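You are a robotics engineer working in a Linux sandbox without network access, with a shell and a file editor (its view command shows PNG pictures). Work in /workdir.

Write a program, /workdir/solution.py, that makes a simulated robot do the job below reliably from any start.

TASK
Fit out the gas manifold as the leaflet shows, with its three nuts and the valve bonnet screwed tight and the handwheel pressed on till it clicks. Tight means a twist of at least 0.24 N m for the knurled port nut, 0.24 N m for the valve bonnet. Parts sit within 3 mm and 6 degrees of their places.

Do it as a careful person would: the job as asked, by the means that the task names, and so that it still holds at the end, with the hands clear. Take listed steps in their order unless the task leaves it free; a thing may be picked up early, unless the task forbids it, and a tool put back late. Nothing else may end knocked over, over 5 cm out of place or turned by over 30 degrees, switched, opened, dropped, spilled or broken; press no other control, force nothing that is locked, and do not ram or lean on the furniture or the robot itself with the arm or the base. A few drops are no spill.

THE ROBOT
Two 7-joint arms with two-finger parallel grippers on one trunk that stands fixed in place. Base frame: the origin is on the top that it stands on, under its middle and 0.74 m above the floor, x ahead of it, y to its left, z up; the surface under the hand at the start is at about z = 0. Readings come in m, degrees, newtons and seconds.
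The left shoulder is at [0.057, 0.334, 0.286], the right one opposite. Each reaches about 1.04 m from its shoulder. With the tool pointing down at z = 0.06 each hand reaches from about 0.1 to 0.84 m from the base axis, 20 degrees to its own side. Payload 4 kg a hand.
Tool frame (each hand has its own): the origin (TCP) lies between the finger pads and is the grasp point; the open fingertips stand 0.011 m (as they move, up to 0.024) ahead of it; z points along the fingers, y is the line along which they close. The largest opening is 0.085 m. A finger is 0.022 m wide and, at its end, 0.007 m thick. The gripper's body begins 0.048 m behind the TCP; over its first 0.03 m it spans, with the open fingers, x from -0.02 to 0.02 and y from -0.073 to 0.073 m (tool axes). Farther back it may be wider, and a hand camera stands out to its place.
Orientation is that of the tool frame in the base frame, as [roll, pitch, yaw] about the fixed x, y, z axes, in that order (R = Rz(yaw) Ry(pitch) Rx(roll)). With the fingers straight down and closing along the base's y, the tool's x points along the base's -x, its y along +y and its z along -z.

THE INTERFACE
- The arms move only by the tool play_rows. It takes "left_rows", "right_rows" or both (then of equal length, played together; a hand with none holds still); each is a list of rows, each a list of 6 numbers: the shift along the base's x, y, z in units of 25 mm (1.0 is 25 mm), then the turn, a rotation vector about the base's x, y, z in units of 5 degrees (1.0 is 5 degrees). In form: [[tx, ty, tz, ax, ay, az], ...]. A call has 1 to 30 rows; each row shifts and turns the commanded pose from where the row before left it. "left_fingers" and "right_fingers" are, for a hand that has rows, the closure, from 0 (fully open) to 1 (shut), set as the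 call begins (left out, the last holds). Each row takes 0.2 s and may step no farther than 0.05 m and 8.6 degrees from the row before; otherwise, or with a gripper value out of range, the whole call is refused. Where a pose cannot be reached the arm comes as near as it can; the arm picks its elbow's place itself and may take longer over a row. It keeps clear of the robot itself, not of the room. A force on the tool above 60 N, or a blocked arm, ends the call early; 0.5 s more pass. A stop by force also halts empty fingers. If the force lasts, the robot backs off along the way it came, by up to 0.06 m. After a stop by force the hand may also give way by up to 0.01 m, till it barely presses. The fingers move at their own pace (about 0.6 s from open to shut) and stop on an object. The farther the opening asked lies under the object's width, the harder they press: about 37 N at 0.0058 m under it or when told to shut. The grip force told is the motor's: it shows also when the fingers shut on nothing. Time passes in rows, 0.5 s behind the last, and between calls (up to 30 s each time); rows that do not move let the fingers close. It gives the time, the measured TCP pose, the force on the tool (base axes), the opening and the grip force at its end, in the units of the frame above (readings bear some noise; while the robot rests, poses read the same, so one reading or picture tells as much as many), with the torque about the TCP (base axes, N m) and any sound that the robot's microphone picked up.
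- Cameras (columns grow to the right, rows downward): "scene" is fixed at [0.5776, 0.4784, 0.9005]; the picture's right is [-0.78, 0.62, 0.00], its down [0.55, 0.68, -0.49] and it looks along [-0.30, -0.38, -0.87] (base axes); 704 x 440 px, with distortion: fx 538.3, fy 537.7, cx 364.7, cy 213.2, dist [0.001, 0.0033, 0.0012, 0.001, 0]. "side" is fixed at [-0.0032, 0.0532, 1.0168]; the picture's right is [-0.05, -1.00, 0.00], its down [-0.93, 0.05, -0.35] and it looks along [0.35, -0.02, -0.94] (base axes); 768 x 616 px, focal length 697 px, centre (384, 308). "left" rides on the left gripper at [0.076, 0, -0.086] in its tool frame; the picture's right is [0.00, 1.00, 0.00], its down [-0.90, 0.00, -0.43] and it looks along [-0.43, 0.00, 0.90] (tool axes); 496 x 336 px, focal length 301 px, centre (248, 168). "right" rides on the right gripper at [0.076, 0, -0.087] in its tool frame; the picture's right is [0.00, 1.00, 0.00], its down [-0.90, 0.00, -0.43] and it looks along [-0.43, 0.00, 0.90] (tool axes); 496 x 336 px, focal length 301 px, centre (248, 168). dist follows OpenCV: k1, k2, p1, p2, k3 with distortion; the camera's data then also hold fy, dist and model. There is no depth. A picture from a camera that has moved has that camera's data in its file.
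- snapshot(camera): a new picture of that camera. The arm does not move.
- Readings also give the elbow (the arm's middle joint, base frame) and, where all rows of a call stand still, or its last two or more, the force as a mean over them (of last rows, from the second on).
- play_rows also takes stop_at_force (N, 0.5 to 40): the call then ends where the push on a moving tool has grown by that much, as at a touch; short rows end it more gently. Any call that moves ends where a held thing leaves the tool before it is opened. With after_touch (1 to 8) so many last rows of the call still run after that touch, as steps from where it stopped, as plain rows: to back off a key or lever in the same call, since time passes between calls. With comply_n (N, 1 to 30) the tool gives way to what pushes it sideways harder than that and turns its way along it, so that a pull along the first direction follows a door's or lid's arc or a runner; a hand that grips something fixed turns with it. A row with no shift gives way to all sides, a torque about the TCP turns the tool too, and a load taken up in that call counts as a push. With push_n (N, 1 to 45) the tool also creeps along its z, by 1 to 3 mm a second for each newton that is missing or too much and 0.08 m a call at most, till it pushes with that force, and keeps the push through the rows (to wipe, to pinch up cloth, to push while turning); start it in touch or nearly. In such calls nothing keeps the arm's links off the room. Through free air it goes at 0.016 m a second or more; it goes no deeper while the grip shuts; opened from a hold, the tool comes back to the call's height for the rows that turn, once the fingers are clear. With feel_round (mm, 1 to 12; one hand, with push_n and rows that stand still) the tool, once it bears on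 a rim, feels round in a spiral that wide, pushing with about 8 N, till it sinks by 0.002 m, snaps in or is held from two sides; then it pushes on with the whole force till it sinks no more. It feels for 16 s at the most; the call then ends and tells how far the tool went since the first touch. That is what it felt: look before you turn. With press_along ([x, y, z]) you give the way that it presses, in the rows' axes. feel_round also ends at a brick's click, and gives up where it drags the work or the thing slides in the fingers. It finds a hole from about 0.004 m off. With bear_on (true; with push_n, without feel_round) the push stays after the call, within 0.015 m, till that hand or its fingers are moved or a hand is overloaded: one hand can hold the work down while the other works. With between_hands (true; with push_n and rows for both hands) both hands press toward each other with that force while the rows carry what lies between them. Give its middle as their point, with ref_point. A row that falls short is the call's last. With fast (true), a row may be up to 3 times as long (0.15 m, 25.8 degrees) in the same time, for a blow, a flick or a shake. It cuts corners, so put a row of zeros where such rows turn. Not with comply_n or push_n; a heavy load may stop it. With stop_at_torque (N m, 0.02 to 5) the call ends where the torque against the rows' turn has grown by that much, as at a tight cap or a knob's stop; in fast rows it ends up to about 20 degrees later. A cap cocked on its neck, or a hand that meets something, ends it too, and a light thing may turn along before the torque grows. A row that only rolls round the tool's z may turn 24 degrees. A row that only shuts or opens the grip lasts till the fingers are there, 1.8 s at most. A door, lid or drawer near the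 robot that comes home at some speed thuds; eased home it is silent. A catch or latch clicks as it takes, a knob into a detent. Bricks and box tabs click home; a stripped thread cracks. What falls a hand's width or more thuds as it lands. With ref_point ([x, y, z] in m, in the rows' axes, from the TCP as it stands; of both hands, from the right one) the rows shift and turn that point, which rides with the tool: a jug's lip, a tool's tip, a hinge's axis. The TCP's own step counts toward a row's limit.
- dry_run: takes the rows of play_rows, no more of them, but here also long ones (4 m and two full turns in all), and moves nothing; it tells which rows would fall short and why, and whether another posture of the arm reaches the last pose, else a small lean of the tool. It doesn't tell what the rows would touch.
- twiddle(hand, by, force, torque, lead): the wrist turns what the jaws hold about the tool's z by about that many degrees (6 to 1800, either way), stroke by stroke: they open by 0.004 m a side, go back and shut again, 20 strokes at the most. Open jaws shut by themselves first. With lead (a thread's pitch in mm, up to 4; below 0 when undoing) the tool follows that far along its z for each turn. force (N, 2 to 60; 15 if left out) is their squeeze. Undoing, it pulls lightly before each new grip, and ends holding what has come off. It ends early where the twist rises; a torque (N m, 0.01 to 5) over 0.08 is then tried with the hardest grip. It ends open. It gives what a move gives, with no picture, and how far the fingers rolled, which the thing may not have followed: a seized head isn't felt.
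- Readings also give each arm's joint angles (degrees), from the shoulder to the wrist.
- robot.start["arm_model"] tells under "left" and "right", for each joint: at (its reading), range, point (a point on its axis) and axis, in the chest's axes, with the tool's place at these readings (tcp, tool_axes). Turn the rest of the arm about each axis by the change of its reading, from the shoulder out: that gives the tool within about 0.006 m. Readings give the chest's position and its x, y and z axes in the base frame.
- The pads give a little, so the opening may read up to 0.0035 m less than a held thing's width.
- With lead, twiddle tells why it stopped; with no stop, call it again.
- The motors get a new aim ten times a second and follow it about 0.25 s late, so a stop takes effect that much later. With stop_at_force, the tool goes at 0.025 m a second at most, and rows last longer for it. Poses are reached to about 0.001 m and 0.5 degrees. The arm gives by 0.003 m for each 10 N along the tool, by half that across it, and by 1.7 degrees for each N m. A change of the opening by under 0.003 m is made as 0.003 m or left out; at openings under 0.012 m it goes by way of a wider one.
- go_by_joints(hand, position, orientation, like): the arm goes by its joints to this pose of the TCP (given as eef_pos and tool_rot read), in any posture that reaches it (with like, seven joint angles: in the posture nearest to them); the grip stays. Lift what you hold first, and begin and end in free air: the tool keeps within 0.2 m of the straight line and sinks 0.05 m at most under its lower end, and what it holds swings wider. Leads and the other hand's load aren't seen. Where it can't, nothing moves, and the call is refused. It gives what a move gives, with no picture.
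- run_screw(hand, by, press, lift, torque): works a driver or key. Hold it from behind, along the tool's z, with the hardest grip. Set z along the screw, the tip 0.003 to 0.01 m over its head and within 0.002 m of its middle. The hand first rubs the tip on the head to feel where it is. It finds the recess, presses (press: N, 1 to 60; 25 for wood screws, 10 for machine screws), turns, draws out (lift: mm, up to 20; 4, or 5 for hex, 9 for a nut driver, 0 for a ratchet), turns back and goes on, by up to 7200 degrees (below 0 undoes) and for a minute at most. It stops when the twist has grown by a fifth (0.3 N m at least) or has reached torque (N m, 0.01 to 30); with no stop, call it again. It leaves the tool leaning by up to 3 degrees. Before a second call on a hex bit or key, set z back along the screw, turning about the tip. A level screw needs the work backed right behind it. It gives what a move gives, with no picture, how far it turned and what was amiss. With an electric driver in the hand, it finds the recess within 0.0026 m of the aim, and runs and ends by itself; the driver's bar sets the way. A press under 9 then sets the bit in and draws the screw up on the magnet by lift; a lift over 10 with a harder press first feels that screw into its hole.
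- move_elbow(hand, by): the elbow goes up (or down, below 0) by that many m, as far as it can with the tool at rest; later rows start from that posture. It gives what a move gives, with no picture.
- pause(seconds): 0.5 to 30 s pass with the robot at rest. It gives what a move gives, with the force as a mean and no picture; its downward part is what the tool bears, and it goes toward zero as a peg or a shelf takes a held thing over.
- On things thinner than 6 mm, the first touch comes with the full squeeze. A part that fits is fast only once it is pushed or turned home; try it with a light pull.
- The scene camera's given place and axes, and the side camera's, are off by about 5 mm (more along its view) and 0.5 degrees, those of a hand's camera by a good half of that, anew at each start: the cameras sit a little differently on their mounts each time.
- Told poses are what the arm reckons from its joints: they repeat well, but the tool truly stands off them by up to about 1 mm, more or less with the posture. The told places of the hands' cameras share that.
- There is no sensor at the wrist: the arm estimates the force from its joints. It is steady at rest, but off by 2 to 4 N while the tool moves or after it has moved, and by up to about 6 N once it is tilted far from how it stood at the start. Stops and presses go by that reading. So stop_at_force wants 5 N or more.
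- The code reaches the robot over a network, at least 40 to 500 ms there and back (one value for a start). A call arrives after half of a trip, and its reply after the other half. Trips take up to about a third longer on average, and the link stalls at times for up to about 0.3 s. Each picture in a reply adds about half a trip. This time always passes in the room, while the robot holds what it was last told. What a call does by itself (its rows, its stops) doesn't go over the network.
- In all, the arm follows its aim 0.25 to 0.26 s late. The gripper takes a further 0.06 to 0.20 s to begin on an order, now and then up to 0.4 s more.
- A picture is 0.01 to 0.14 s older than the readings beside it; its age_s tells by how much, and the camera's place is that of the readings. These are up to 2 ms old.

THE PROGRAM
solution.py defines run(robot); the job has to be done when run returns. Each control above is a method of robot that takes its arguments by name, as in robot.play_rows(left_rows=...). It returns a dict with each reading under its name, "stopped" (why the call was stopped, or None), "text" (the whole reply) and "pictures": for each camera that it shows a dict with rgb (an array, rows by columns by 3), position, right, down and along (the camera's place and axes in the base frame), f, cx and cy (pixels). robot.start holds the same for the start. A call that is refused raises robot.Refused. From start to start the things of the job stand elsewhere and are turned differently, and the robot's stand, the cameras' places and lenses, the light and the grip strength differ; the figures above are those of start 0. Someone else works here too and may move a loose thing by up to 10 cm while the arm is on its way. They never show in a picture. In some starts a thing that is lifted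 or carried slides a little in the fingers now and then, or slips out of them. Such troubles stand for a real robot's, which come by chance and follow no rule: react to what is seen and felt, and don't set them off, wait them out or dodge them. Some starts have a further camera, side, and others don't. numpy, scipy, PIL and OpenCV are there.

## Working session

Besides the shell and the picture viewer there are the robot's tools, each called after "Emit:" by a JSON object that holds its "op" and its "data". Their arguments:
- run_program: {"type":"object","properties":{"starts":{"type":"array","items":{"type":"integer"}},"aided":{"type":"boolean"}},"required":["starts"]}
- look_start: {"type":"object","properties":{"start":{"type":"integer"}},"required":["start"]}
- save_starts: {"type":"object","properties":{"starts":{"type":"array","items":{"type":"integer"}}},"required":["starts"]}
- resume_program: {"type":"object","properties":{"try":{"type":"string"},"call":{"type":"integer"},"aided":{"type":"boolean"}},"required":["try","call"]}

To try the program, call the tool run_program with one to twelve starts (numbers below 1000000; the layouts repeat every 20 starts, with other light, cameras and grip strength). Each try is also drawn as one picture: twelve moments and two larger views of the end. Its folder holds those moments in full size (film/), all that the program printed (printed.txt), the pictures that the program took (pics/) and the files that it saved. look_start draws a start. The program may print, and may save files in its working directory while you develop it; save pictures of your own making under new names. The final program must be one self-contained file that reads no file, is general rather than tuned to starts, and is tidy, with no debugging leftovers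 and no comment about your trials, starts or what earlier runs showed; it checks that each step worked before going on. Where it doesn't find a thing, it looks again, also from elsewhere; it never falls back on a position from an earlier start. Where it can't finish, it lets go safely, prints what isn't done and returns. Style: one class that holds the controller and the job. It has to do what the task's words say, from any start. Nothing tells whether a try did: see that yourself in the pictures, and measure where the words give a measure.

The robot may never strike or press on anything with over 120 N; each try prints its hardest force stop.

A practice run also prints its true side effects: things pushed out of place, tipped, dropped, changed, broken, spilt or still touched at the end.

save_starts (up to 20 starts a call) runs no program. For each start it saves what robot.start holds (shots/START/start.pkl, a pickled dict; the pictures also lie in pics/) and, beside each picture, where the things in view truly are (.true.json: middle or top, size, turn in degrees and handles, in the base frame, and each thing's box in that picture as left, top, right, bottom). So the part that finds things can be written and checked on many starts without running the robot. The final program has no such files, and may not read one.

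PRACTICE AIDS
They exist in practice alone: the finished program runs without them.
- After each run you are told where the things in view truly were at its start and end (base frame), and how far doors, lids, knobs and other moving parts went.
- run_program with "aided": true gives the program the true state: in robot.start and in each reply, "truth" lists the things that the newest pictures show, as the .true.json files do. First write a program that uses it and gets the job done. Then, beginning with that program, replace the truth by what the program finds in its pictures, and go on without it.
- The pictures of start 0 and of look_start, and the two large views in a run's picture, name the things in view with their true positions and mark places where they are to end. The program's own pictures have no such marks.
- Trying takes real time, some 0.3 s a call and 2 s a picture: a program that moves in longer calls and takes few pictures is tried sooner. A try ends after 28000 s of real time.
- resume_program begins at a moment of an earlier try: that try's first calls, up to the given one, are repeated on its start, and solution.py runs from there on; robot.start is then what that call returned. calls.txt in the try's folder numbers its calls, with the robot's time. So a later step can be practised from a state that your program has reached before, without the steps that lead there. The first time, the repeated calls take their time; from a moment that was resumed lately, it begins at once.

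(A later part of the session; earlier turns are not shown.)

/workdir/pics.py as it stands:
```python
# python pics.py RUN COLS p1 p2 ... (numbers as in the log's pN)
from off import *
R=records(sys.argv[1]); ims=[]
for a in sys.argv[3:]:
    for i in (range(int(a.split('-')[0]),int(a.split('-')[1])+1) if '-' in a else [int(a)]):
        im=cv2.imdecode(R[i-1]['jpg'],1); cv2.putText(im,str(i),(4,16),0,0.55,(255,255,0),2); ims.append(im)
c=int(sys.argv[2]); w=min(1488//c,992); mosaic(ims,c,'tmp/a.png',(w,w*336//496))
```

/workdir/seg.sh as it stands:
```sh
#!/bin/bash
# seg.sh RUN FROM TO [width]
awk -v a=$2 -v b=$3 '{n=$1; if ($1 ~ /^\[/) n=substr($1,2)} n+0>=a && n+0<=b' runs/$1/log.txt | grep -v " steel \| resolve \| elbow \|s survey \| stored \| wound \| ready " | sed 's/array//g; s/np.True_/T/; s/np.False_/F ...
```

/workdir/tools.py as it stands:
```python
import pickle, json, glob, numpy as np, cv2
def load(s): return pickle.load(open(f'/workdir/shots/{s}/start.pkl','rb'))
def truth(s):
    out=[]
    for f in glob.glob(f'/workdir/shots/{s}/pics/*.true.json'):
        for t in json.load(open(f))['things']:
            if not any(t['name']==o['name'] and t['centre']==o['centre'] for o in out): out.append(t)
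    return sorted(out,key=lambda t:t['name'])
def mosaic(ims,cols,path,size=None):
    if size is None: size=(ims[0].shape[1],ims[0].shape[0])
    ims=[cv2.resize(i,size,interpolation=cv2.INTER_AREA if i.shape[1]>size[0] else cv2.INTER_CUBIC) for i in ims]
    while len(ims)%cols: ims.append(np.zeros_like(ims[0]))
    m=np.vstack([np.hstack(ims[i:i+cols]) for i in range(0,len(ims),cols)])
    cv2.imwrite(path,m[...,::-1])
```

View /workdir/runs/029_start56/film.png

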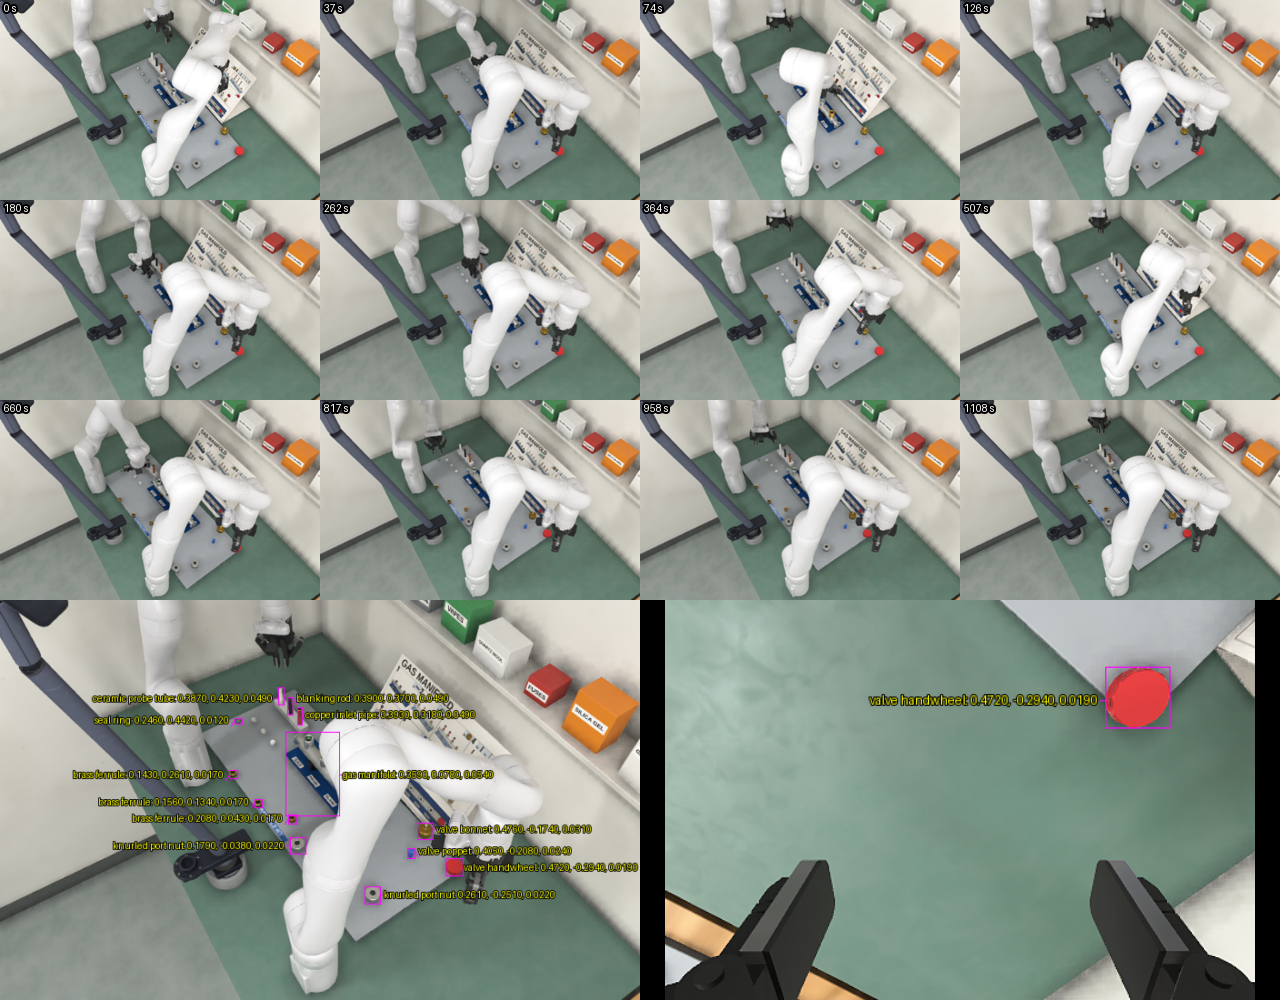

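```bash
cd /workdir; ./seg.sh 029_start56 120 460 210 | grep -v "survey\|resolve\|steel" | cut -c1-230
```

```text
121 p34 239s verify ring GAS [-.0004 .0001] .0014 3.6027 .8055 
121 p34 239s STEP ('ring', 'PROBE')
125 p35 244s inspected ring [.3091 .2653 .0209] 1.8231e-05 [-. -. 1.] .8623 
125 p35 244s grasp left [ .3091 .2653 .0424 210. . ] -1.8157e-05 2.7833
128 p36 248s  last look [-.0005 -.0001 . ] .8787 [-.0008 -.0003 -.0002]
134 p36 258s  gripped .0196 [ .0005 .0003 -.0003] 19.8
135 p36 260s  lifted [-.0006 . .0212] 
   [137 play_rows] row 5 (left hand): the held thing left the tool
137 p36 264s  play short left [ .3263 .0306 .1385 165. -. ] [.3253 .0303 .1388] True [] [63.1, 25.4, 20.3, 110.0, -11.8, 47.0, -21.2]
137 p36 264s LOST ring [.3253 .0303 .1388] .0124
137 p36 264s TROUBLE the ring is not in the fingers
137 p36 264s STEP ('ring', 'PROBE')
141 p37 270s inspected ring [.3091 .3203 .0209] 1.8802e-05 [-. -. 1.] .8815 
141 p37 270s grasp left [ .3091 .3203 .0424 210. . ] -1.8362e-05 2.7759
144 p38 274s  last look [-.0003 .0001 . ] .8643 [.0005 .0008 .0002]
148 p38 282s  gripped .0193 [-.0003 -.0003 -.0003] 20.1
149 p38 284s  lifted [.0004 . .0212] 
152 p39 289s  held [ .0005 -.0003 .0178] [ .0077 -.0003 -1. ] was [.0004 . .0212] [.82, .82, .82, .82, .81, .82, .8, .49, .48, .43] 
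152 p39 289s  guide port [.0003 .0002 . ] .7011
154 p39 293s  above [. .0002 .0011] 
155 p39 294s  down 
161 p39 309s  square up False .014 [ .0008 -.0007 .0017] [1.1, -.3, 3.5] 
167 p39 324s  square up False .0144 [.0008 .0012 .0017] [-.3, 2.6, 5.3] 
174 p41 334s verify ring PROBE [-.0005 .0002] .0007 3.7027 .7874 
174 p41 334s STEP ('ring', 'BLANK')
204 p51 388s inspected ring [.3221 .0481 .0259] 13.2602 [.2289 .0149 .9733] .4039 
204 p51 388s grasp left [.3214 .0481 .0474 3.7137 . ] -13.2602 10.1070
207 p52 394s  last look [.001 .0006 . ] .3312 [-. .0008 .0005]
214 p52 406s  gripped .0104 [ .0001 .0001 -.0016] .4
216 p52 409s TROUBLE the fingers missed the ring
217 p52 412s STEP ('ring', 'BLANK')
224 p55 423s inspected ring [.3162 .0487 .0325] 90.3870 [ .3112 .9503 -.0068] .6779 
224 p55 423s turning plan {'cost': 22.375, 'hand': 'left', 'pose': ([ .3114, .0502, .0514, 161.8701, 15. ]), 'width': .003, 'pitch': 0, 'stands': F} [-. -. .0196]
229 p56 437s  last look [ .0004 -.0001 . ] .7538 [ .0013 . -.0005]
236 p56 448s  gripped .002 [ .0002 -.0007 -.0037] 28.8
238 p57 450s  green .0034 
238 p57 450s LOST ring [.3114 .051 .0859] .002
238 p57 450s TROUBLE the ring is not in the fingers
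238 p57 450s STEP ('ring', 'BLANK')
   [269 play_rows] row 5 (left hand): the held thing left the tool
269 p68 515s  play short left [ .2549 .3067 .1665 60. 15. ] [.2554 .3069 .1664] True [] [-11.0, 5.0, .0, 134.6, -14.0, 51.3, 140.8]
300 p78 575s inspected ring [.2819 .3401 .0199] 88.9794 [ .7671 -.6413 .0178] .7855 
300 p78 575s turning plan {'cost': 22.5, 'hand': 'left', 'pose': ([ .2845, .338 , .0391, 140.101 , -10. ]), 'width': .019, 'pitch': -10, 'stands': F} [. . .0195]
302 p78 588s  play short left [ .3289 .3363 .0766 108.5146 3.2379] [.3214 .3424 .0738] False [] [7.0, 21.8, 18.5, 138.8, -27.6, 23.4, 106.9]
306 p79 593s  last look [-.0006 -.002 . ] .0212 [-.0001 -.0004 -.0002]
306 p79 593s TROUBLE the ring is no longer where it was seen
306 p79 593s STEP ('ring', 'BLANK')
311 p81 601s inspect: nothing at ring [.2819 .3401 .0199]
319 p84 615s inspected ring [.2244 .3527 .0119] 4.7551e-05 [ . -. 1.] .7363 
319 p84 615s turning plan {'cost': 6.7455, 'hand': 'left', 'pose': ([ .2248, .3527, .037 , 180. , -20. ]), 'width': .019, 'pitch': -15, 'stands': T} [.0083 . .0237]
325 p85 627s  last look [-.0001 -.0003 . ] .8768 [ .0005 .0003 -.0002]
   [329 play_rows] row 3 (left hand): force
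329 p85 634s  play short left [ .2248 .3529 .034 180.0016 -20. ] [.2251 .3527 .0362] True [] [10.1, 34.0, 20.3, 139.6, -16.8, 29.3, 25.2]
331 p85 636s  gripped .0144 [.0002 .0006 .0009] .2
333 p86 638s  green .0 
333 p86 638s LOST ring [.2244 .3523 .0724] .014
333 p86 638s TROUBLE the ring is not in the fingers
333 p86 638s STEP ('ring', 'BLANK')
348 p91 663s  play short left [ .3122 .3271 .0642 292.4248 29.9 ] [.311 .3232 .0643] False [] [41.1, 36.2, 20.6, 126.7, 14.4, 41.2, -146.6]
350 p91 666s  play short left [ .3408 .3738 .0593 330. 30. ] [.3437 .3697 .0635] False [] [23.4, 41.6, 25.5, 113.0, -1.3, 54.3, -148.3]
351 p91 668s  play short left [ .3408 .3738 .0593 330. 30. ] [.3432 .3702 .0633] False [] [23.5, 41.4, 25.8, 113.4, -1.4, 53.8, -148.5]
351 p91 668s TROUBLE the left arm stopped short: None
351 p91 668s STEP ('ring', 'BLANK')
352 p91 670s  play short left [ .3023 .2724 .1293 315. 15. ] [.2984 .284 .1214] False [] [31.4, 20.7, 18.9, 126.2, -1.3, 48.9, -147.8]
370 p98 693s inspected ring [.2407 .4269 .0131] 2.4301 [.0273 .0325 .9991] .5721 
370 p98 693s grasp left [ .2434 .4301 .0342 229.9794 -10. ] -7.5698 11.0766
375 p99 705s  last look [-.0003 .0003 . ] .1232 [.0003 .0009 .0007]
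375 p99 705s TROUBLE the ring is no longer where it was seen
375 p99 705s STEP ('ring', 'BLANK')
386 p102 724s inspected ring [.2474 .4405 .0125] 1.6221 [.0202 .0198 .9996] .8269 
386 p102 724s grasp left [ .2504 .4434 .0336 224.496 -10. ] -8.3778 8.3522
389 p103 731s  last look [ .0006 -.0001 -. ] .8868 [ .0002 .0004 -.0005]
   [394 play_rows] row 3 (left hand): force
394 p103 740s  play short left [ .2514 .4436 .0306 224.7695 -10. ] [.251 .4432 .0353] True [] [-41.3, 31.1, -10.2, 138.2, 8.9, 21.0, -21.1]
396 p103 742s  gripped .0148 [-.001 . .0031] 1.1
398 p104 744s  green .0 
398 p104 744s LOST ring [.2497 .4433 .0689] .0144
398 p104 744s TROUBLE the ring is not in the fingers
398 p104 744s STEP ('ring', 'BLANK')
415 p110 771s inspected ring [.2457 .4416 .0084] 8.2772 [.0818 .1185 .9896] .5811 
415 p110 771s grasp left [ .2479 .4447 .0296 235.3937 -10. ] -1.7227 9.5913
420 p111 783s  last look [-.0004 -.0004 -. ] .8238 [-.0001 -.0001 -.0001]
   [422 play_rows] row 11 (left hand): force
422 p111 788s  play short left [ .2475 .4444 .0296 235.2175 -10. ] [.2473 .4452 .0354] True [] [-48.5, 31.7, -15.7, 138.6, 12.8, 20.6, -33.3]
423 p111 790s TROUBLE the fingers met something on the way to the ring
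423 p111 790s STEP ('ring', 'BLANK')
430 p114 801s inspected ring [.2468 .4438 .0128] 1.8153 [.0121 .0293 .9995] .8324 
430 p114 801s grasp left [ .2484 .4476 .0339 67.5214 10. ] 8.1846 10.7495
436 p115 817s  last look [-. -.0001 . ] .8488 [-.0002 .0009 -.0009]
   [439 play_rows] row 3 (left hand): force
439 p115 823s  play short left [ .2484 .4475 .0309 67.8 10. ] [.2487 .4478 .0352] True [] [-50.2, 31.4, -14.8, 139.1, 7.9, 19.1, 141.5]
441 p115 826s  gripped .014 [.0004 .0004 .0025] .1
443 p116 827s  green .1176 
443 p116 827s  lifted [.0005 . .0241] 
449 p117 840s  green .0 
449 p117 840s LOST ring [ .4029 -.0803 .141 ] .014
449 p117 840s TROUBLE the ring is not in the fingers
449 p117 840s STEP ('ring', 'BLANK')
```

```bash
cd /workdir; ./seg.sh 029_start56 333 390 260 | cut -c1-260; sed -n '336,356p' runs/029_start56/calls.txt | cut -c1-260; python pics.py 029_start56 4 86 87 88 89 90 91 92 93 94 95 96 97 98 99 100 101
```

```text
333 p86 638s  green .0 
333 p86 638s LOST ring [.2244 .3523 .0724] .014
333 p86 638s TROUBLE the ring is not in the fingers
333 p86 638s STEP ('ring', 'BLANK')
348 p91 663s  play short left [ .3122 .3271 .0642 292.4248 29.9 ] [.311 .3232 .0643] False [] [41.1, 36.2, 20.6, 126.7, 14.4, 41.2, -146.6]
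350 p91 666s  play short left [ .3408 .3738 .0593 330. 30. ] [.3437 .3697 .0635] False [] [23.4, 41.6, 25.5, 113.0, -1.3, 54.3, -148.3]
351 p91 668s  play short left [ .3408 .3738 .0593 330. 30. ] [.3432 .3702 .0633] False [] [23.5, 41.4, 25.8, 113.4, -1.4, 53.8, -148.5]
351 p91 668s TROUBLE the left arm stopped short: None
351 p91 668s STEP ('ring', 'BLANK')
352 p91 670s  play short left [ .3023 .2724 .1293 315. 15. ] [.2984 .284 .1214] False [] [31.4, 20.7, 18.9, 126.2, -1.3, 48.9, -147.8]
370 p98 693s inspected ring [.2407 .4269 .0131] 2.4301 [.0273 .0325 .9991] .5721 
370 p98 693s grasp left [ .2434 .4301 .0342 229.9794 -10. ] -7.5698 11.0766
375 p99 705s  last look [-.0003 .0003 . ] .1232 [.0003 .0009 .0007]
375 p99 705s TROUBLE the ring is no longer where it was seen
375 p99 705s STEP ('ring', 'BLANK')
386 p102 724s inspected ring [.2474 .4405 .0125] 1.6221 [.0202 .0198 .9996] .8269 
386 p102 724s grasp left [ .2504 .4434 .0336 224.496 -10. ] -8.3778 8.3522
389 p103 731s  last look [ .0006 -.0001 -. ] .8868 [ .0002 .0004 -.0005]
336 643.8 s play_rows
337 644.1 s snapshot
338 646.5 s play_rows
339 648.8 s play_rows
340 649.1 s snapshot
341 651.2 s play_rows
342 653.0 s play_rows
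343 654.4 s move_elbow
344 654.7 s snapshot
345 658.1 s play_rows
346 659.5 s move_elbow
347 659.8 s snapshot
348 662.6 s play_rows
349 664.0 s play_rows
350 666.2 s play_rows
351 667.6 s play_rows
352 670.2 s play_rows
353 671.6 s play_rows
354 671.9 s snapshot
355 674.2 s play_rows
356 674.5 s snapshot
```

View /workdir/tmp/a.png

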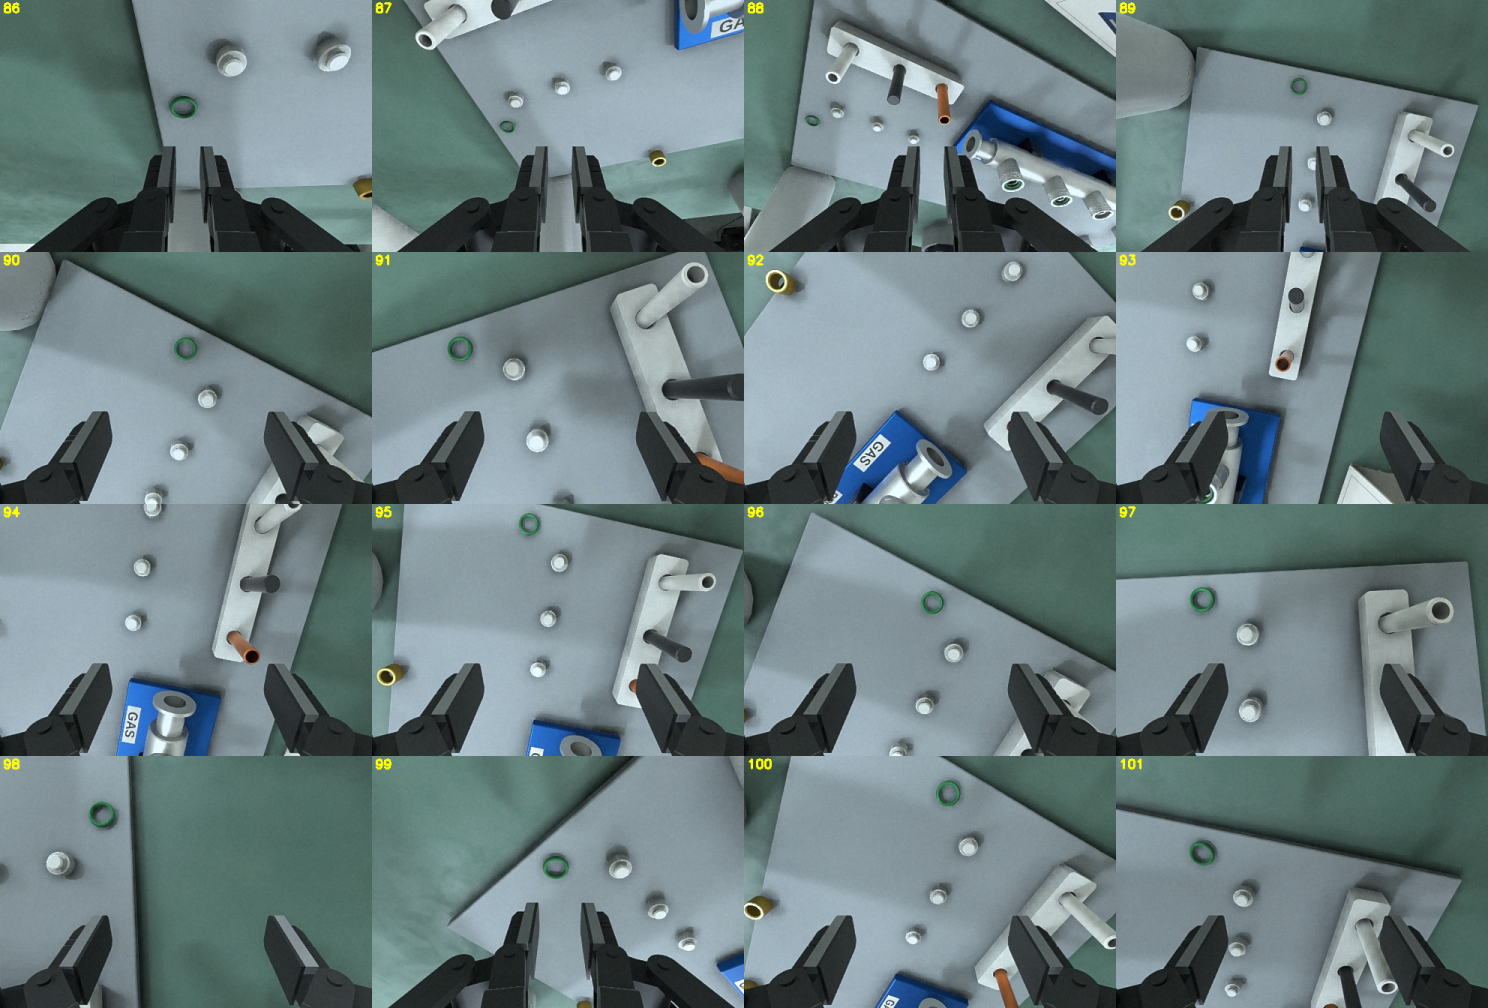

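```bash
cd /workdir; cat seg.sh; awk '$1>=333 && $1<=372' runs/029_start56/log.txt | cut -c1-250; cat off.py | head -60
```

```text
#!/bin/bash
# seg.sh RUN FROM TO [width]
awk -v a=$2 -v b=$3 '{n=$1; if ($1 ~ /^\[/) n=substr($1,2)} n+0>=a && n+0<=b' runs/$1/log.txt | grep -v " steel \| resolve \| elbow \|s survey \| stored \| wound \| ready " | sed 's/array//g; s/np.True_/T/; s/np.False_/F/; s/stopped in row/row/; s/the force on the tool changed by as much as was asked.*/force/; s/; the commanded pose.*//; s/ age 0//; s/\([ [(-]\)0\./\1./g' | cut -c1-${4:-200}
333 p86 638s  green 0.0 
333 p86 638s LOST ring [0.2244 0.3523 0.0724] 0.014
333 p86 638s TROUBLE the ring is not in the fingers
333 p86 638s STEP ('ring', 'BLANK')
337 p88 644s stored [0.3093 0.2104 0.0209] {'ring': 0.0}
337 p88 644s stored [0.3093 0.2654 0.0209] {'ring': 0.0}
337 p88 644s stored [0.3093 0.3204 0.0209] {'ring': 0.0}
337 p88 644s stored [0.4093 0.2184 0.0489] {'copper pipe': 0.0, 'ceramic tube': 0.3125, 'blanking rod': 0.0}
337 p88 644s stored [0.4093 0.2704 0.0489] {'copper pipe': 0.0, 'ceramic tube': 0.0272, 'blanking rod': 0.2539}
337 p88 644s stored [0.4093 0.3224 0.0489] {'copper pipe': 0.0, 'ceramic tube': 0.1304, 'blanking rod': 0.1498}
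340 p89 649s survey left [0.232 0.3452 0.0299] 656 [('ferrule', [0.158, 0.175]), ('ferrule', [0.214, -0.048]), ('ferrule', [0.163, 0.045]), ('nut', [0.176, -0.135]), ('nut', [0.167, -0.322]), ('poppet', [0.397, -0.303]), ('bonnet', [0.469, -0.27]), (
343 p89 654s  elbow left [0.1518 0.2191 0.681 ] [0.1734 0.2905 0.6893] [0.1573, 0.2379, 0.685] [0.001 0.0002 0.0004]
344 p90 654s  steel [([0.118, 0.368], 0.52), ([0.258, 0.332], 0.47), ([0.263, 0.281], 0.35), ([0.268, 0.224], 0.49)]
346 p90 660s  elbow left [0.143 0.1099 0.6348] [0.2068 0.1707 0.6467] [0.1679, 0.1349, 0.643] [-0.0007 0.0006 0.0001]
347 p91 660s  steel [([0.411, 0.374], 0.52), ([0.369, 0.329], 0.52), ([0.264, 0.326], 0.5), ([0.371, 0.296], 0.47), ([0.267, 0.277], 0.39)]
348 p91 663s  play short left [ 0.3122 0.3271 0.0642 292.4248 29.9 ] [0.311 0.3232 0.0643] False [] [41.1, 36.2, 20.6, 126.7, 14.4, 41.2, -146.6]
350 p91 666s  play short left [ 0.3408 0.3738 0.0593 330. 30. ] [0.3437 0.3697 0.0635] False [] [23.4, 41.6, 25.5, 113.0, -1.3, 54.3, -148.3]
351 p91 668s  play short left [ 0.3408 0.3738 0.0593 330. 30. ] [0.3432 0.3702 0.0633] False [] [23.5, 41.4, 25.8, 113.4, -1.4, 53.8, -148.5]
351 p91 668s TROUBLE the left arm stopped short: None
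351 p91 668s STEP ('ring', 'BLANK')
352 p91 670s  play short left [ 0.3023 0.2724 0.1293 315. 15. ] [0.2984 0.284 0.1214] False [] [31.4, 20.7, 18.9, 126.2, -1.3, 48.9, -147.8]
356 p93 674s stored [0.3093 0.2104 0.0209] {'ring': 0.0}
356 p93 674s stored [0.3093 0.2654 0.0209] {'ring': 0.0}
356 p93 674s stored [0.3093 0.3204 0.0209] {'ring': 0.0}
356 p93 674s stored [0.4093 0.2184 0.0489] {'copper pipe': 0.0, 'ceramic tube': 0.1905, 'blanking rod': 0.0}
356 p93 674s stored [0.4093 0.2704 0.0489] {'copper pipe': 0.0, 'ceramic tube': 0.3326, 'blanking rod': 0.0668}
356 p93 674s stored [0.4093 0.3224 0.0489] {'copper pipe': 0.0, 'ceramic tube': 0.0, 'blanking rod': 0.0}
358 p94 676s survey left [0.232 0.3452 0.0299] 657 [('ferrule', [0.158, 0.175]), ('ferrule', [0.214, -0.048]), ('ferrule', [0.163, 0.045]), ('nut', [0.176, -0.135]), ('nut', [0.167, -0.322]), ('poppet', [0.397, -0.303]), ('bonnet', [0.469, -0.27]), (
360 p95 679s survey left [0.1881 0.3854 0.0299] 626 [('ferrule', [0.158, 0.175]), ('ferrule', [0.214, -0.048]), ('ferrule', [0.163, 0.045]), ('nut', [0.176, -0.135]), ('nut', [0.167, -0.322]), ('poppet', [0.397, -0.303]), ('bonnet', [0.469, -0.27]), 
363 p96 682s  steel [([0.275, 0.404], 0.46), ([0.278, 0.352], 0.47), ([0.283, 0.298], 0.52)]
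365 p96 686s  elbow left [0.233 0.175 0.6371] [0.2603 0.2407 0.6451] [0.2392, 0.189, 0.6401] [ 0.0011 -0.0007 0.0003]
366 p97 686s  steel [([0.414, 0.416], 0.92), ([0.282, 0.399], 0.45), ([0.288, 0.35], 0.39)]
369 p97 693s  elbow left [0.3609 0.36 0.579 ] [0.3286 0.4378 0.5914] [0.348, 0.391, 0.5871] [-0.0003 0.0008 -0. ]
370 p98 693s  steel [([0.288, 0.422], 0.54)]
370 p98 693s  resolve ring [(2, 0.57), (35, 0.44), (15, 0.51), (9, 0.55), (37, 0.43), (18, 0.49), (34, 0.43)]
370 p98 693s inspected ring [0.2407 0.4269 0.0131] 2.4301 [0.0273 0.0325 0.9991] 0.5721 
370 p98 693s grasp left [ 0.2434 0.4301 0.0342 229.9794 -10. ] -7.5698 11.0766
from tools import *
import sys,time,types,copy
np.set_printoptions(precision=4,suppress=True,linewidth=200)
exec(compile(''.join(open(f).read() for f in sorted(glob.glob('/workdir/src/*.py'))),'joined','exec'))
ManifoldJob.log=lambda s,*a: print(*a) if s.verbose else None
for n in ('keep','check','check_held','check_line'): setattr(ManifoldJob,n,lambda s,*a:'')
def records(run):
    out=[]
    with open(sorted(glob.glob(f'/workdir/runs/{run}*/views.pkl'),key=len)[0],'rb') as f:
        while True:
            try: out.append(pickle.load(f))
            except EOFError: return out
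def job(rec,verbose=True):
    j=ManifoldJob.__new__(ManifoldJob); s=copy.deepcopy(rec['state']); j.verbose=verbose
    for k in ('mount','white','kit_origin','kit_yaw','aim'): setattr(j,k,s[k])
    j.loose=[]
    for k,c,a,st,sc in s['loose']:
        j.loose.append(body(k,c,a,st and body(*st))); j.loose[-1].score=sc
    j.fitted={p:[body(*t) for t in v] for p,v in s['fitted'].items()}
    j.held={}
    for h,v in s['held'].items():
        j.held[h]=v and body(*v[:3])
        if v: j.held[h].width=v[3]
    j.reading={h+'_opening':rec['opening'] if h==rec['hand'] else 0.085 for h in SIDE}; j.last_seen={}; j.failed_grasps=[]; j.searches=collections.Counter()
    return j
def view(j,rec):
    pic=dict(rec['pic'],rgb=cv2.imdecode(rec['jpg'],1))
    tcp=np.array(pic['position'])-np.array([pic[k] for k in ('right','down','along')]).T@CAMERA_AXES@CAMERA_PLACE
    j.robot=types.SimpleNamespace(snapshot=lambda camera:{'pictures':{camera:pic}}); j.reading[rec['hand']+'_eef_pos']=rec.get('tcp',tcp); j.reading[rec['hand']+'_opening']=rec['opening']
    return j.snap(rec['hand'])
def overlay(j,view,things,size=80,k=4,centre=None):
    u,v=j.project(view,things[0].centre if centre is None else centre); u,v=int(u),int(v)
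    im=cv2.getRectSubPix(np.clip(view.raw,0,255).astype(np.uint8),(size+1,size+1),(u,v)); im=cv2.resize(im,None,fx=k,fy=k,interpolation=cv2.INTER_CUBIC)
    for t in things:
        P,_,_,o=j.contour(t,view.place); s=j.in_sight(view,P)
        for q,oo in zip(j.project(view,P[s]),o[s]):
            x,y=((q-(u,v)+size/2+0.5)*k-0.5).round().astype(int)
            if 0<=x<im.shape[1]-1 and 0<=y<im.shape[0]-1: im[y:y+2,x:x+2]=(255,0,255) if oo else (0,255,255)
    return im
def full(j,view,things=(),boxes=(),text=''):
    im=np.clip(view.raw,0,255).astype(np.uint8).copy()
    P=[j.contour(t,view.place)[0] for t in things]
    for b in boxes:
        lo,hi=np.array(b); c=np.array([[lo[0],lo[1]],[lo[0],hi[1]],[hi[0],hi[1]],[hi[0],lo[1]],[lo[0],lo[1]]])
        P+=[j.kit_point(np.c_[np.linspace(c[i],c[i+1],90),np.full(90,hi[2])]) for i in range(4)]
    for p in P:
        for x,y in j.project(view,p[j.in_sight(view,p,1)]).round().astype(int): im[y,x]=(255,0,255)
    cv2.putText(im,str(text),(4,16),0,0.55,(255,255,0),2)
    return im
def rectify(j,view,c,half=0.02,n=320):
    g=np.linspace(-half,half,n); P=np.stack(np.meshgrid(g,g,indexing='ij')+(np.zeros((n,n)),),-1)+c
    return cv2.remap(view.raw,j.project(view,P).astype(np.float32),None,cv2.INTER_CUBIC)
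```

```bash
cd /workdir; awk '{n=$1; if ($1 ~ /^\[/) n=substr($1,2)} n+0>=224 && n+0<=312' runs/029_start56/log.txt | grep -v " steel \| survey " | cut -c1-220; python pics.py 029_start56 4 53 54 55 56 57 58 59 60 73 74 75 76 77 78 79 80
```

```text
224 p55 423s  resolve ring [(13, 0.17), (91, 0.66), (89, 0.67), (91, 0.66), (90, 0.67), (69, 0.0), (90, 0.68)]
224 p55 423s inspected ring [0.3162 0.0487 0.0325] 90.3870 [ 0.3112 0.9503 -0.0068] 0.6779 
224 p55 423s turning plan {'cost': 22.375, 'hand': 'left', 'pose': array([ 0.3114, 0.0502, 0.0514, 161.8701, 15. ]), 'width': 0.003, 'pitch': 0, 'stands': np.False_} [-0. -0. 0.0196]
228 p55 437s  elbow left [0.0809 0.148 0.665 ] [0.1472 0.1966 0.6754] [0.102, 0.164, 0.6701] [ 0.0013 0. -0.0005]
229 p56 437s  last look [ 0.0004 -0.0001 0. ] 0.7538 [ 0.0013 0. -0.0005]
236 p56 448s  gripped 0.002 [ 0.0002 -0.0007 -0.0037] 28.8
238 p57 450s  green 0.0034 
238 p57 450s LOST ring [0.3114 0.051 0.0859] 0.002
238 p57 450s TROUBLE the ring is not in the fingers
238 p57 450s STEP ('ring', 'BLANK')
240 p57 454s  elbow left [0.0628 0.1998 0.686 ] [0.1219 0.2586 0.696 ] [0.0821, 0.2201, 0.6911] [ 0.0003 -0.0004 -0.0004]
243 p59 457s stored [0.3093 0.2104 0.0209] {'ring': 0.0}
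243 p59 457s stored [0.3093 0.2654 0.0209] {'ring': 0.0}
243 p59 457s stored [0.3093 0.3204 0.0209] {'ring': 0.0}
243 p59 457s stored [0.4093 0.2184 0.0489] {'copper pipe': 0.9, 'ceramic tube': 0.0, 'blanking rod': 0.0}
243 p59 457s stored [0.4093 0.2704 0.0489] {'copper pipe': 0.0, 'ceramic tube': 0.0, 'blanking rod': 0.8986}
243 p59 457s stored [0.4093 0.3224 0.0489] {'copper pipe': 0.0, 'ceramic tube': 0.2859, 'blanking rod': 0.0}
256 p64 488s wound left [18.3761 0.0529 21.8 0.568 -4.8 0.2792 6.0239]
257 p64 490s ready left [ 0.3899 0.4003 0.2101 49.7 -0. ] [-9.9, 10.8, 2.7, 114.0, -0.5, 55.3, 143.1]
   [269 play_rows] stopped in row 5 (left hand): the held thing left the tool; the commanded pose is now the measured one ['heard: thud']
269 p68 515s  play short left [ 0.2549 0.3067 0.1665 60. 15. ] [0.2554 0.3069 0.1664] True [] [-11.0, 5.0, 0.0, 134.6, -14.0, 51.3, 140.8]
300 p78 575s  resolve ring [(38, 0.0), (89, 0.78), (91, 0.79), (89, 0.78), (91, 0.78), (89, 0.78), (87, 0.64)]
300 p78 575s inspected ring [0.2819 0.3401 0.0199] 88.9794 [ 0.7671 -0.6413 0.0178] 0.7855 
300 p78 575s turning plan {'cost': 22.5, 'hand': 'left', 'pose': array([ 0.2845, 0.338 , 0.0391, 140.101 , -10. ]), 'width': 0.019, 'pitch': -10, 'stands': np.False_} [0. 0. 0.0195]
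302 p78 588s  play short left [ 0.3289 0.3363 0.0766 108.5146 3.2379] [0.3214 0.3424 0.0738] False [] [7.0, 21.8, 18.5, 138.8, -27.6, 23.4, 106.9]
305 p78 593s  elbow left [0.2061 0.2191 0.6641] [0.2108 0.3125 0.6785] [0.2079, 0.2629, 0.6739] [-0.0001 -0.0004 -0.0002]
306 p79 593s  last look [-0.0006 -0.002 0. ] 0.0212 [-0.0001 -0.0004 -0.0002]
306 p79 593s TROUBLE the ring is no longer where it was seen
306 p79 593s STEP ('ring', 'BLANK')
311 p81 601s inspect: nothing at ring [0.2819 0.3401 0.0199]
```

View /workdir/tmp/a.png

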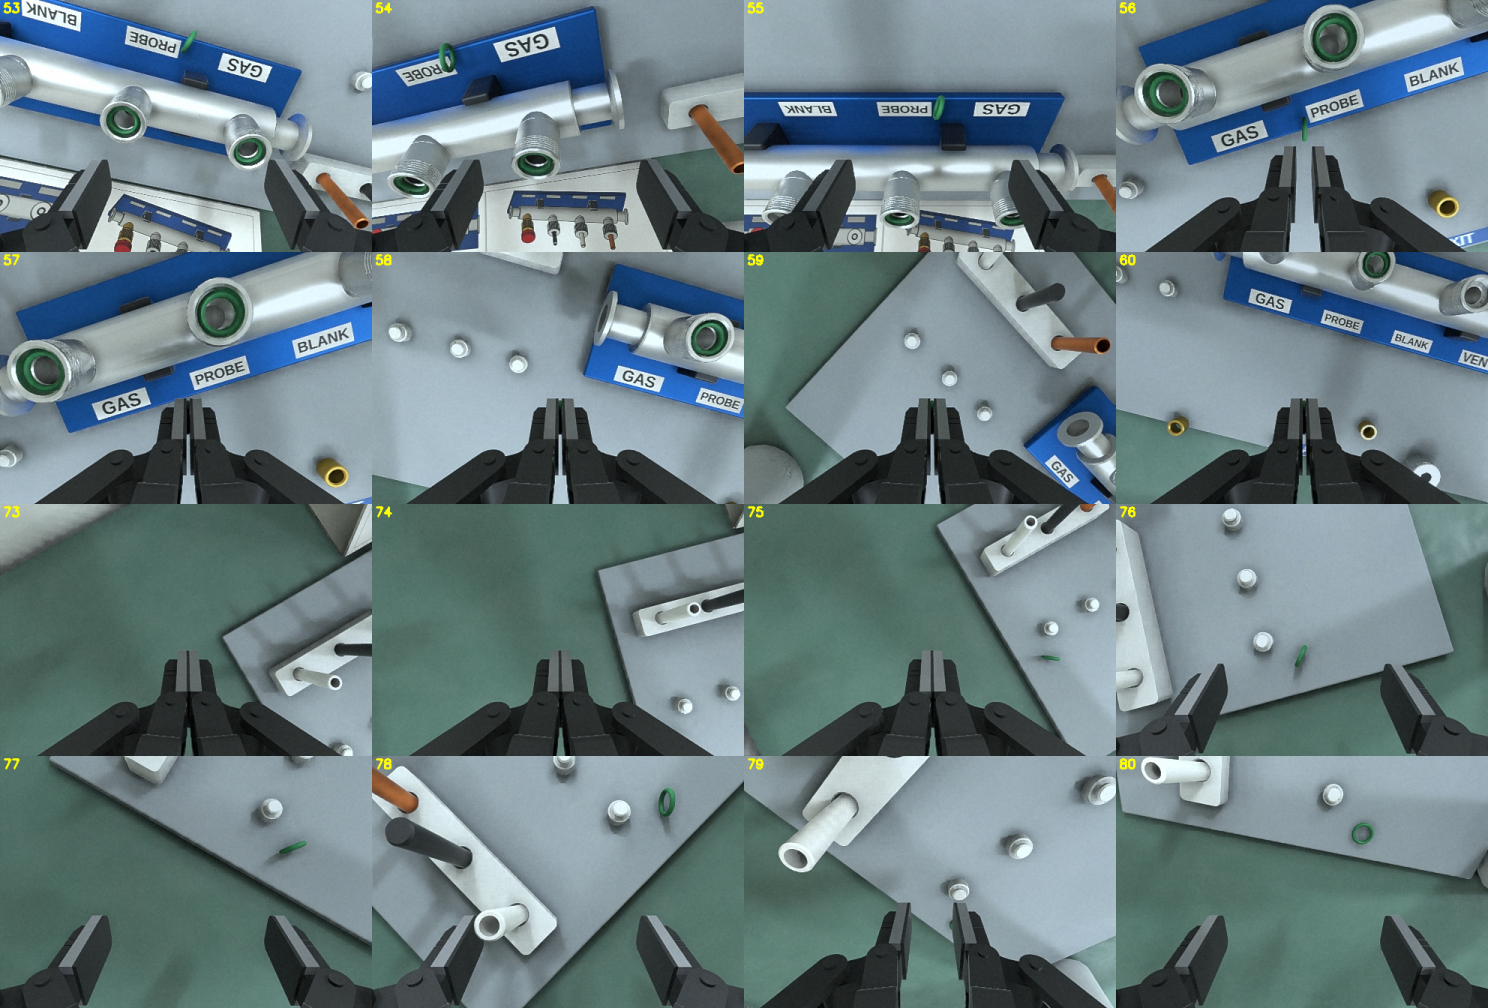

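```bash
cd /workdir; echo 51; ./seg.sh 029_start51 112 160 170; echo 57; ./seg.sh 029_start57 125 160 170;  ./seg.sh 029_start57 281 375 170; echo 59; ./seg.sh 029_start59 128 270 170
```

```text
51
116 p33 214s verify ring GAS [.0005 . ] .0003 1.0323 .8909 
116 p33 214s STEP ('ring', 'PROBE')
119 p34 219s inspected ring [.3598 .3153 .0209] 1.5533e-05 [-. -. 1.] .8413 
119 p34 219s grasp left [ .3598 .3153 .0424 180. . ] -1.3910e-05 2.7520
122 p35 222s  last look [.0001 .0003 . ] .8498 [ .0002 -.0001 .0004]
126 p35 229s  gripped .0161 [.0004 .0013 .0001] 9.7
   [127 play_rows] row 3 (left hand): the held thing left the tool
127 p35 230s  play short left [ .3599 .3156 .0774 180.1 . ] [.3595 .3156 .0723] True [] [22.6, 25.4, 25.9, 132.8, -24.9, 26.1, 23.5]
127 p35 230s LOST ring [.3595 .3156 .0723] .0123
127 p35 230s TROUBLE the ring is not in the fingers
127 p35 230s STEP ('ring', 'PROBE')
130 p36 234s inspected ring [.3599 .3701 .0209] 1.8050e-05 [-. -. 1.] .7966 
130 p36 234s grasp left [ .3599 .3701 .0424 200. . ] -1.5913e-05 2.8152
133 p37 238s  last look [-.0004 .0004 -. ] .8134 [ .0005 .0008 -.0001]
137 p37 245s  gripped .0196 [ .0001 -.0004 .0005] 18.6
138 p37 246s  lifted [.0001 . .022 ] 
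141 p38 252s  held [ .0001 -.0001 .0203] [ .0058 -.0001 -1. ] was [.0001 . .022 ] [.9, .9, .91, .9, .91, .9, .9, .55, .52, .49] 
141 p38 252s  guide port [.0011 .0003 . ] .7679
142 p38 255s  above [-.0001 . .0005] 
143 p38 256s  down 
150 p38 271s  square up False .0136 [ .0005 -.0004 .0028] [-1.4, .2, 4.4] 
155 p38 284s  square up False .0147 [ .0002 -.0013 .0028] [-.5, -2.9, 9.3] 
57
129 p35 231s verify ring GAS [-.0003 .0002] .0007 1.5019 .8377 
129 p35 231s STEP ('ring', 'PROBE')
133 p36 236s inspected ring [.3094 .3159 .0209] 1.8841e-05 [-. -. 1.] .8576 
133 p36 236s grasp left [ .3094 .3159 .0424 210. . ] -1.7060e-05 2.7774
136 p37 240s  last look [ .0001 -.0001 . ] .8674 [-.0003 .0006 -.0005]
141 p37 247s  gripped .0143 [ .0018 -.0014 .0008] 7.0
143 p37 249s TROUBLE the fingers missed the ring
143 p37 249s STEP ('ring', 'PROBE')
146 p38 252s inspected ring [.3086 .3165 .0209] 2.3829e-05 [-. -. 1.] .8439 
146 p38 252s grasp left [ .3086 .3165 .0424 240. . ] -2.2181e-05 3.1447
149 p39 256s  last look [.0004 .0003 . ] .8534 [-.0007 -.0003 -. ]
153 p39 263s  gripped .0197 [.0003 .0003 .0004] 33.4
154 p39 264s  lifted [-.0004 . .0219] 
   [156 play_rows] row 1 (left hand): the held thing left the tool
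156 p39 268s  play short left [ .3263 .0608 .1392 195. -. ] [.3203 .1409 .1356] True [] [52.3, 17.3, 20.6, 124.2, -9.4, 40.1, -54.4]
156 p39 268s LOST ring [.3203 .1409 .1356] .0132
156 p39 268s TROUBLE the ring is not in the fingers
156 p39 268s STEP ('ring', 'PROBE')
160 p40 273s inspected ring [.3094 .3708 .0209] 1.7287e-05 [-. -. 1.] .8357 
160 p40 273s grasp left [ .3094 .3708 .0424 260. . ] -1.6553e-05 2.7728
281 p69 482s TROUBLE no loose ring was found
281 p69 482s STEP ('ring', 'BLANK')
301 p76 515s inspected ring [.3195 .1426 .0238] 6.1661e-05 [-. -. 1.] .7784 
301 p76 515s grasp left [ .3195 .1426 .0467 180. . ] -5.3446e-05 6.5438
304 p77 523s  last look [-.0005 -.0007 -. ] .4660 [.0003 .0003 .0002]
   [310 play_rows] row 3 (left hand): force
310 p77 531s  play short left [ .3185 .1416 .0437 180.2 . ] [.3186 .1415 .0458] True [] [53.1, 31.1, 22.8, 130.2, -29.7, 23.6, -5.8]
312 p77 533s  gripped .0149 [-.0002 -.0006 .0005] 1.5
314 p78 534s  green .0 
314 p78 534s LOST ring [.3194 .1426 .0822] .0143
314 p78 534s TROUBLE the ring is not in the fingers
314 p78 534s STEP ('ring', 'BLANK')
328 p84 555s inspected ring [.3187 .1408 .024 ] 1.2224e-05 [-. . 1.] .7839 
328 p84 555s grasp left [ .3187 .1408 .0467 180. . ] -3.3462e-06 5.8711
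331 p85 565s  last look [-.0001 -. . ] .5252 [.0005 .0001 .0003]
   [334 play_rows] row 5 (left hand): force
334 p85 570s  play short left [ .3186 .1407 .0437 180.0993 . ] [.3187 .1406 .0458] True [] [52.4, 30.9, 22.0, 130.5, -29.8, 22.9, -5.6]
336 p85 572s  gripped .0143 [ .0002 -.0004 .0016] .4
338 p86 574s  green .0 
338 p86 574s LOST ring [.318 .1409 .0823] .0143
338 p86 574s TROUBLE the ring is not in the fingers
338 p86 574s STEP ('ring', 'BLANK')
352 p92 595s inspected ring [.3179 .1404 .024 ] 8.1444e-06 [-. -. 1.] .8046 
352 p92 595s grasp left [ .3179 .1404 .0467 180. . ] -7.2583e-06 5.6259
355 p93 605s  last look [-.0003 -.0001 . ] .5968 [ .0006 -.0002 .0005]
   [359 play_rows] row 5 (left hand): force
359 p93 612s  play short left [ .318 .1401 .0437 179.7 . ] [.318 .1401 .0458] True [] [52.0, 30.9, 21.2, 130.2, -28.4, 23.0, -6.8]
361 p93 614s  gripped .0149 [ .0008 -.0004 .0005] 1.6
363 p94 615s  green .2456 
363 p94 615s  lifted [-.0008 . .0232] 
365 p95 619s  green .2145 
365 p95 619s  guide port [ .0007 -.0004 . ] .7170
367 p95 623s  above [-.0004 .0001 .0008] 
368 p95 624s  down 
59
130 p37 304s  gripped .0184 [-. -.0001 .0002] 22.0
131 p37 305s  lifted [. . .0217] 
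134 p38 310s  held [. .0001 .0192] [ .0015 -.0005 -1. ] was [. . .0217] [.45, .45, .46, .44, .45, .42, .43, .39, .4, .32] 
134 p38 310s  guide port [ .0006 -.0003 . ] .6550
136 p38 315s  above [-.0001 .0001 -.0001] 
137 p38 317s  down 
146 p38 337s  square up False .014 [ .0005 -.0004 .0023] [.1, .5, .5] 
151 p38 355s  square up False .014 [ . -.0003 .0025] [-2.0, 1.4, 3.3] 
158 p40 366s verify ring PROBE [-.0002 .0003] .0005 3.0232 .6514 
158 p40 366s STEP ('ring', 'BLANK')
162 p41 374s inspected ring [.3087 .3192 .0209] 1.6860e-05 [-. -. 1.] .7945 
162 p41 374s grasp left [ .3087 .3192 .0424 200. . ] -1.6764e-05 2.8062
165 p42 379s  last look [ .0001 .0001 -. ] .8195 [-. .0006 -. ]
171 p42 390s  gripped .0194 [-.0004 -.0002 .0002] 36.7
172 p42 392s  lifted [.0004 . .0217] 
175 p43 398s  held [.0003 .0004 .0151] [ .0505 .0001 -.9987] was [.0004 . .0217] [.36, .62, .62, .63, .63, .61, .51, .45, .35, .41] 
175 p43 398s  guide port [ .0002 -.0006 -. ] .6695
176 p43 402s  play short left [ .3634 -.0598 .1184 150.2 2.895 ] [ .3641 -.0599 .1225] False [] [65.7, 35.3, 20.2, 95.7, -13.9, 48.9, -10.6]
177 p43 404s  play short left [ .3634 -.0598 .1184 150.2 2.895 ] [ .3641 -.06 .1224] False [] [65.6, 35.2, 20.0, 95.8, -13.8, 48.7, -10.2]
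177 p43 404s TROUBLE the left arm stopped short: None
178 p43 407s  play short left [ .3641 -.06 .1624 149.8051 2.9 ] [ .3625 -.0594 .1544] False [] [66.1, 32.4, 20.5, 93.8, -12.3, 53.4, -11.4]
180 p44 411s  held [.0004 .0006 .0145] [ .0575 .0001 -.9983] was [.0003 .0004 .0151] [.73, .73, .75, .74, .75, .73, .71, .51, .45, .46] 
183 p44 418s STEP ('ring', 'BLANK')
193 p47 440s inspected ring [ .2458 -.2621 .0119] 4.7320e-05 [. . 1.] .7531 
193 p47 440s turning plan {'cost': 5.8805, 'hand': 'right', 'pose': ([ .243 , -.2626, .0362, 190. , -10. ]), 'width': .019, 'pitch': -5, 'stands': T} [ .007 -. .0234]
198 p48 452s  last look [-. .0005 . ] .8243 [ .0002 -.0005 .0008]
   [201 play_rows] row 4 (right hand): force
201 p48 459s  play short right [ .2429 -.2621 .0332 -169.9 -10. ] [ .2426 -.2615 .0354] True [] [34.5, 30.4, 21.9, 143.7, -33.9, 21.1, 28.8]
203 p48 462s  gripped .0148 [-. .0007 .0007] .6
205 p49 464s  green .0 
205 p49 464s LOST ring [ .243 -.262 .0712] .0144
205 p49 464s TROUBLE the ring is not in the fingers
205 p49 464s STEP ('ring', 'BLANK')
222 p55 500s inspected ring [ .2447 -.2597 .012 ] 1.7621e-05 [ . -. 1.] .6581 
222 p55 500s turning plan {'cost': 5.7970, 'hand': 'right', 'pose': ([ .242 , -.2607, .0362, 200. , -10. ]), 'width': .019, 'pitch': -5, 'stands': T} [.007 . .0234]
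226 p56 512s  last look [-.0002 .0002 . ] .8090 [-.0012 -.0009 .0012]
   [230 play_rows] row 5 (right hand): force
230 p56 521s  play short right [ .2421 -.2605 .0332 -160.1649 -10. ] [ .2422 -.2602 .0354] True [] [29.4, 29.6, 12.3, 143.3, -19.0, 18.6, 20.2]
232 p56 524s  gripped .0148 [.0005 .0002 .0005] 1.3
234 p57 526s  green .0 
234 p57 526s LOST ring [ .2422 -.2604 .0713] .0144
234 p57 526s TROUBLE the ring is not in the fingers
234 p57 526s STEP ('ring', 'BLANK')
250 p63 559s inspected ring [ .2445 -.2598 .012 ] 3.4437e-05 [-. -. 1.] .6758 
250 p63 559s turning plan {'cost': 5.8115, 'hand': 'right', 'pose': ([ .2418, -.2608, .0362, 200. , -10. ]), 'width': .019, 'pitch': -5, 'stands': T} [.007 . .0234]
254 p64 571s  last look [-.0006 .0002 . ] .8086 [-.0003 -.0004 .0003]
   [260 play_rows] row 5 (right hand): force
260 p64 583s  play short right [ .2408 -.261 .0332 -160.0639 -10. ] [ .241 -.261 .0355] True [] [29.6, 29.5, 12.3, 143.8, -19.3, 18.0, 20.5]
262 p64 586s  gripped .014 [-.0004 -.0004 .0003] 1.8
264 p65 588s  green .1418 
264 p65 588s  lifted [.0076 . .0235] 
267 p66 595s  green .2076 
```

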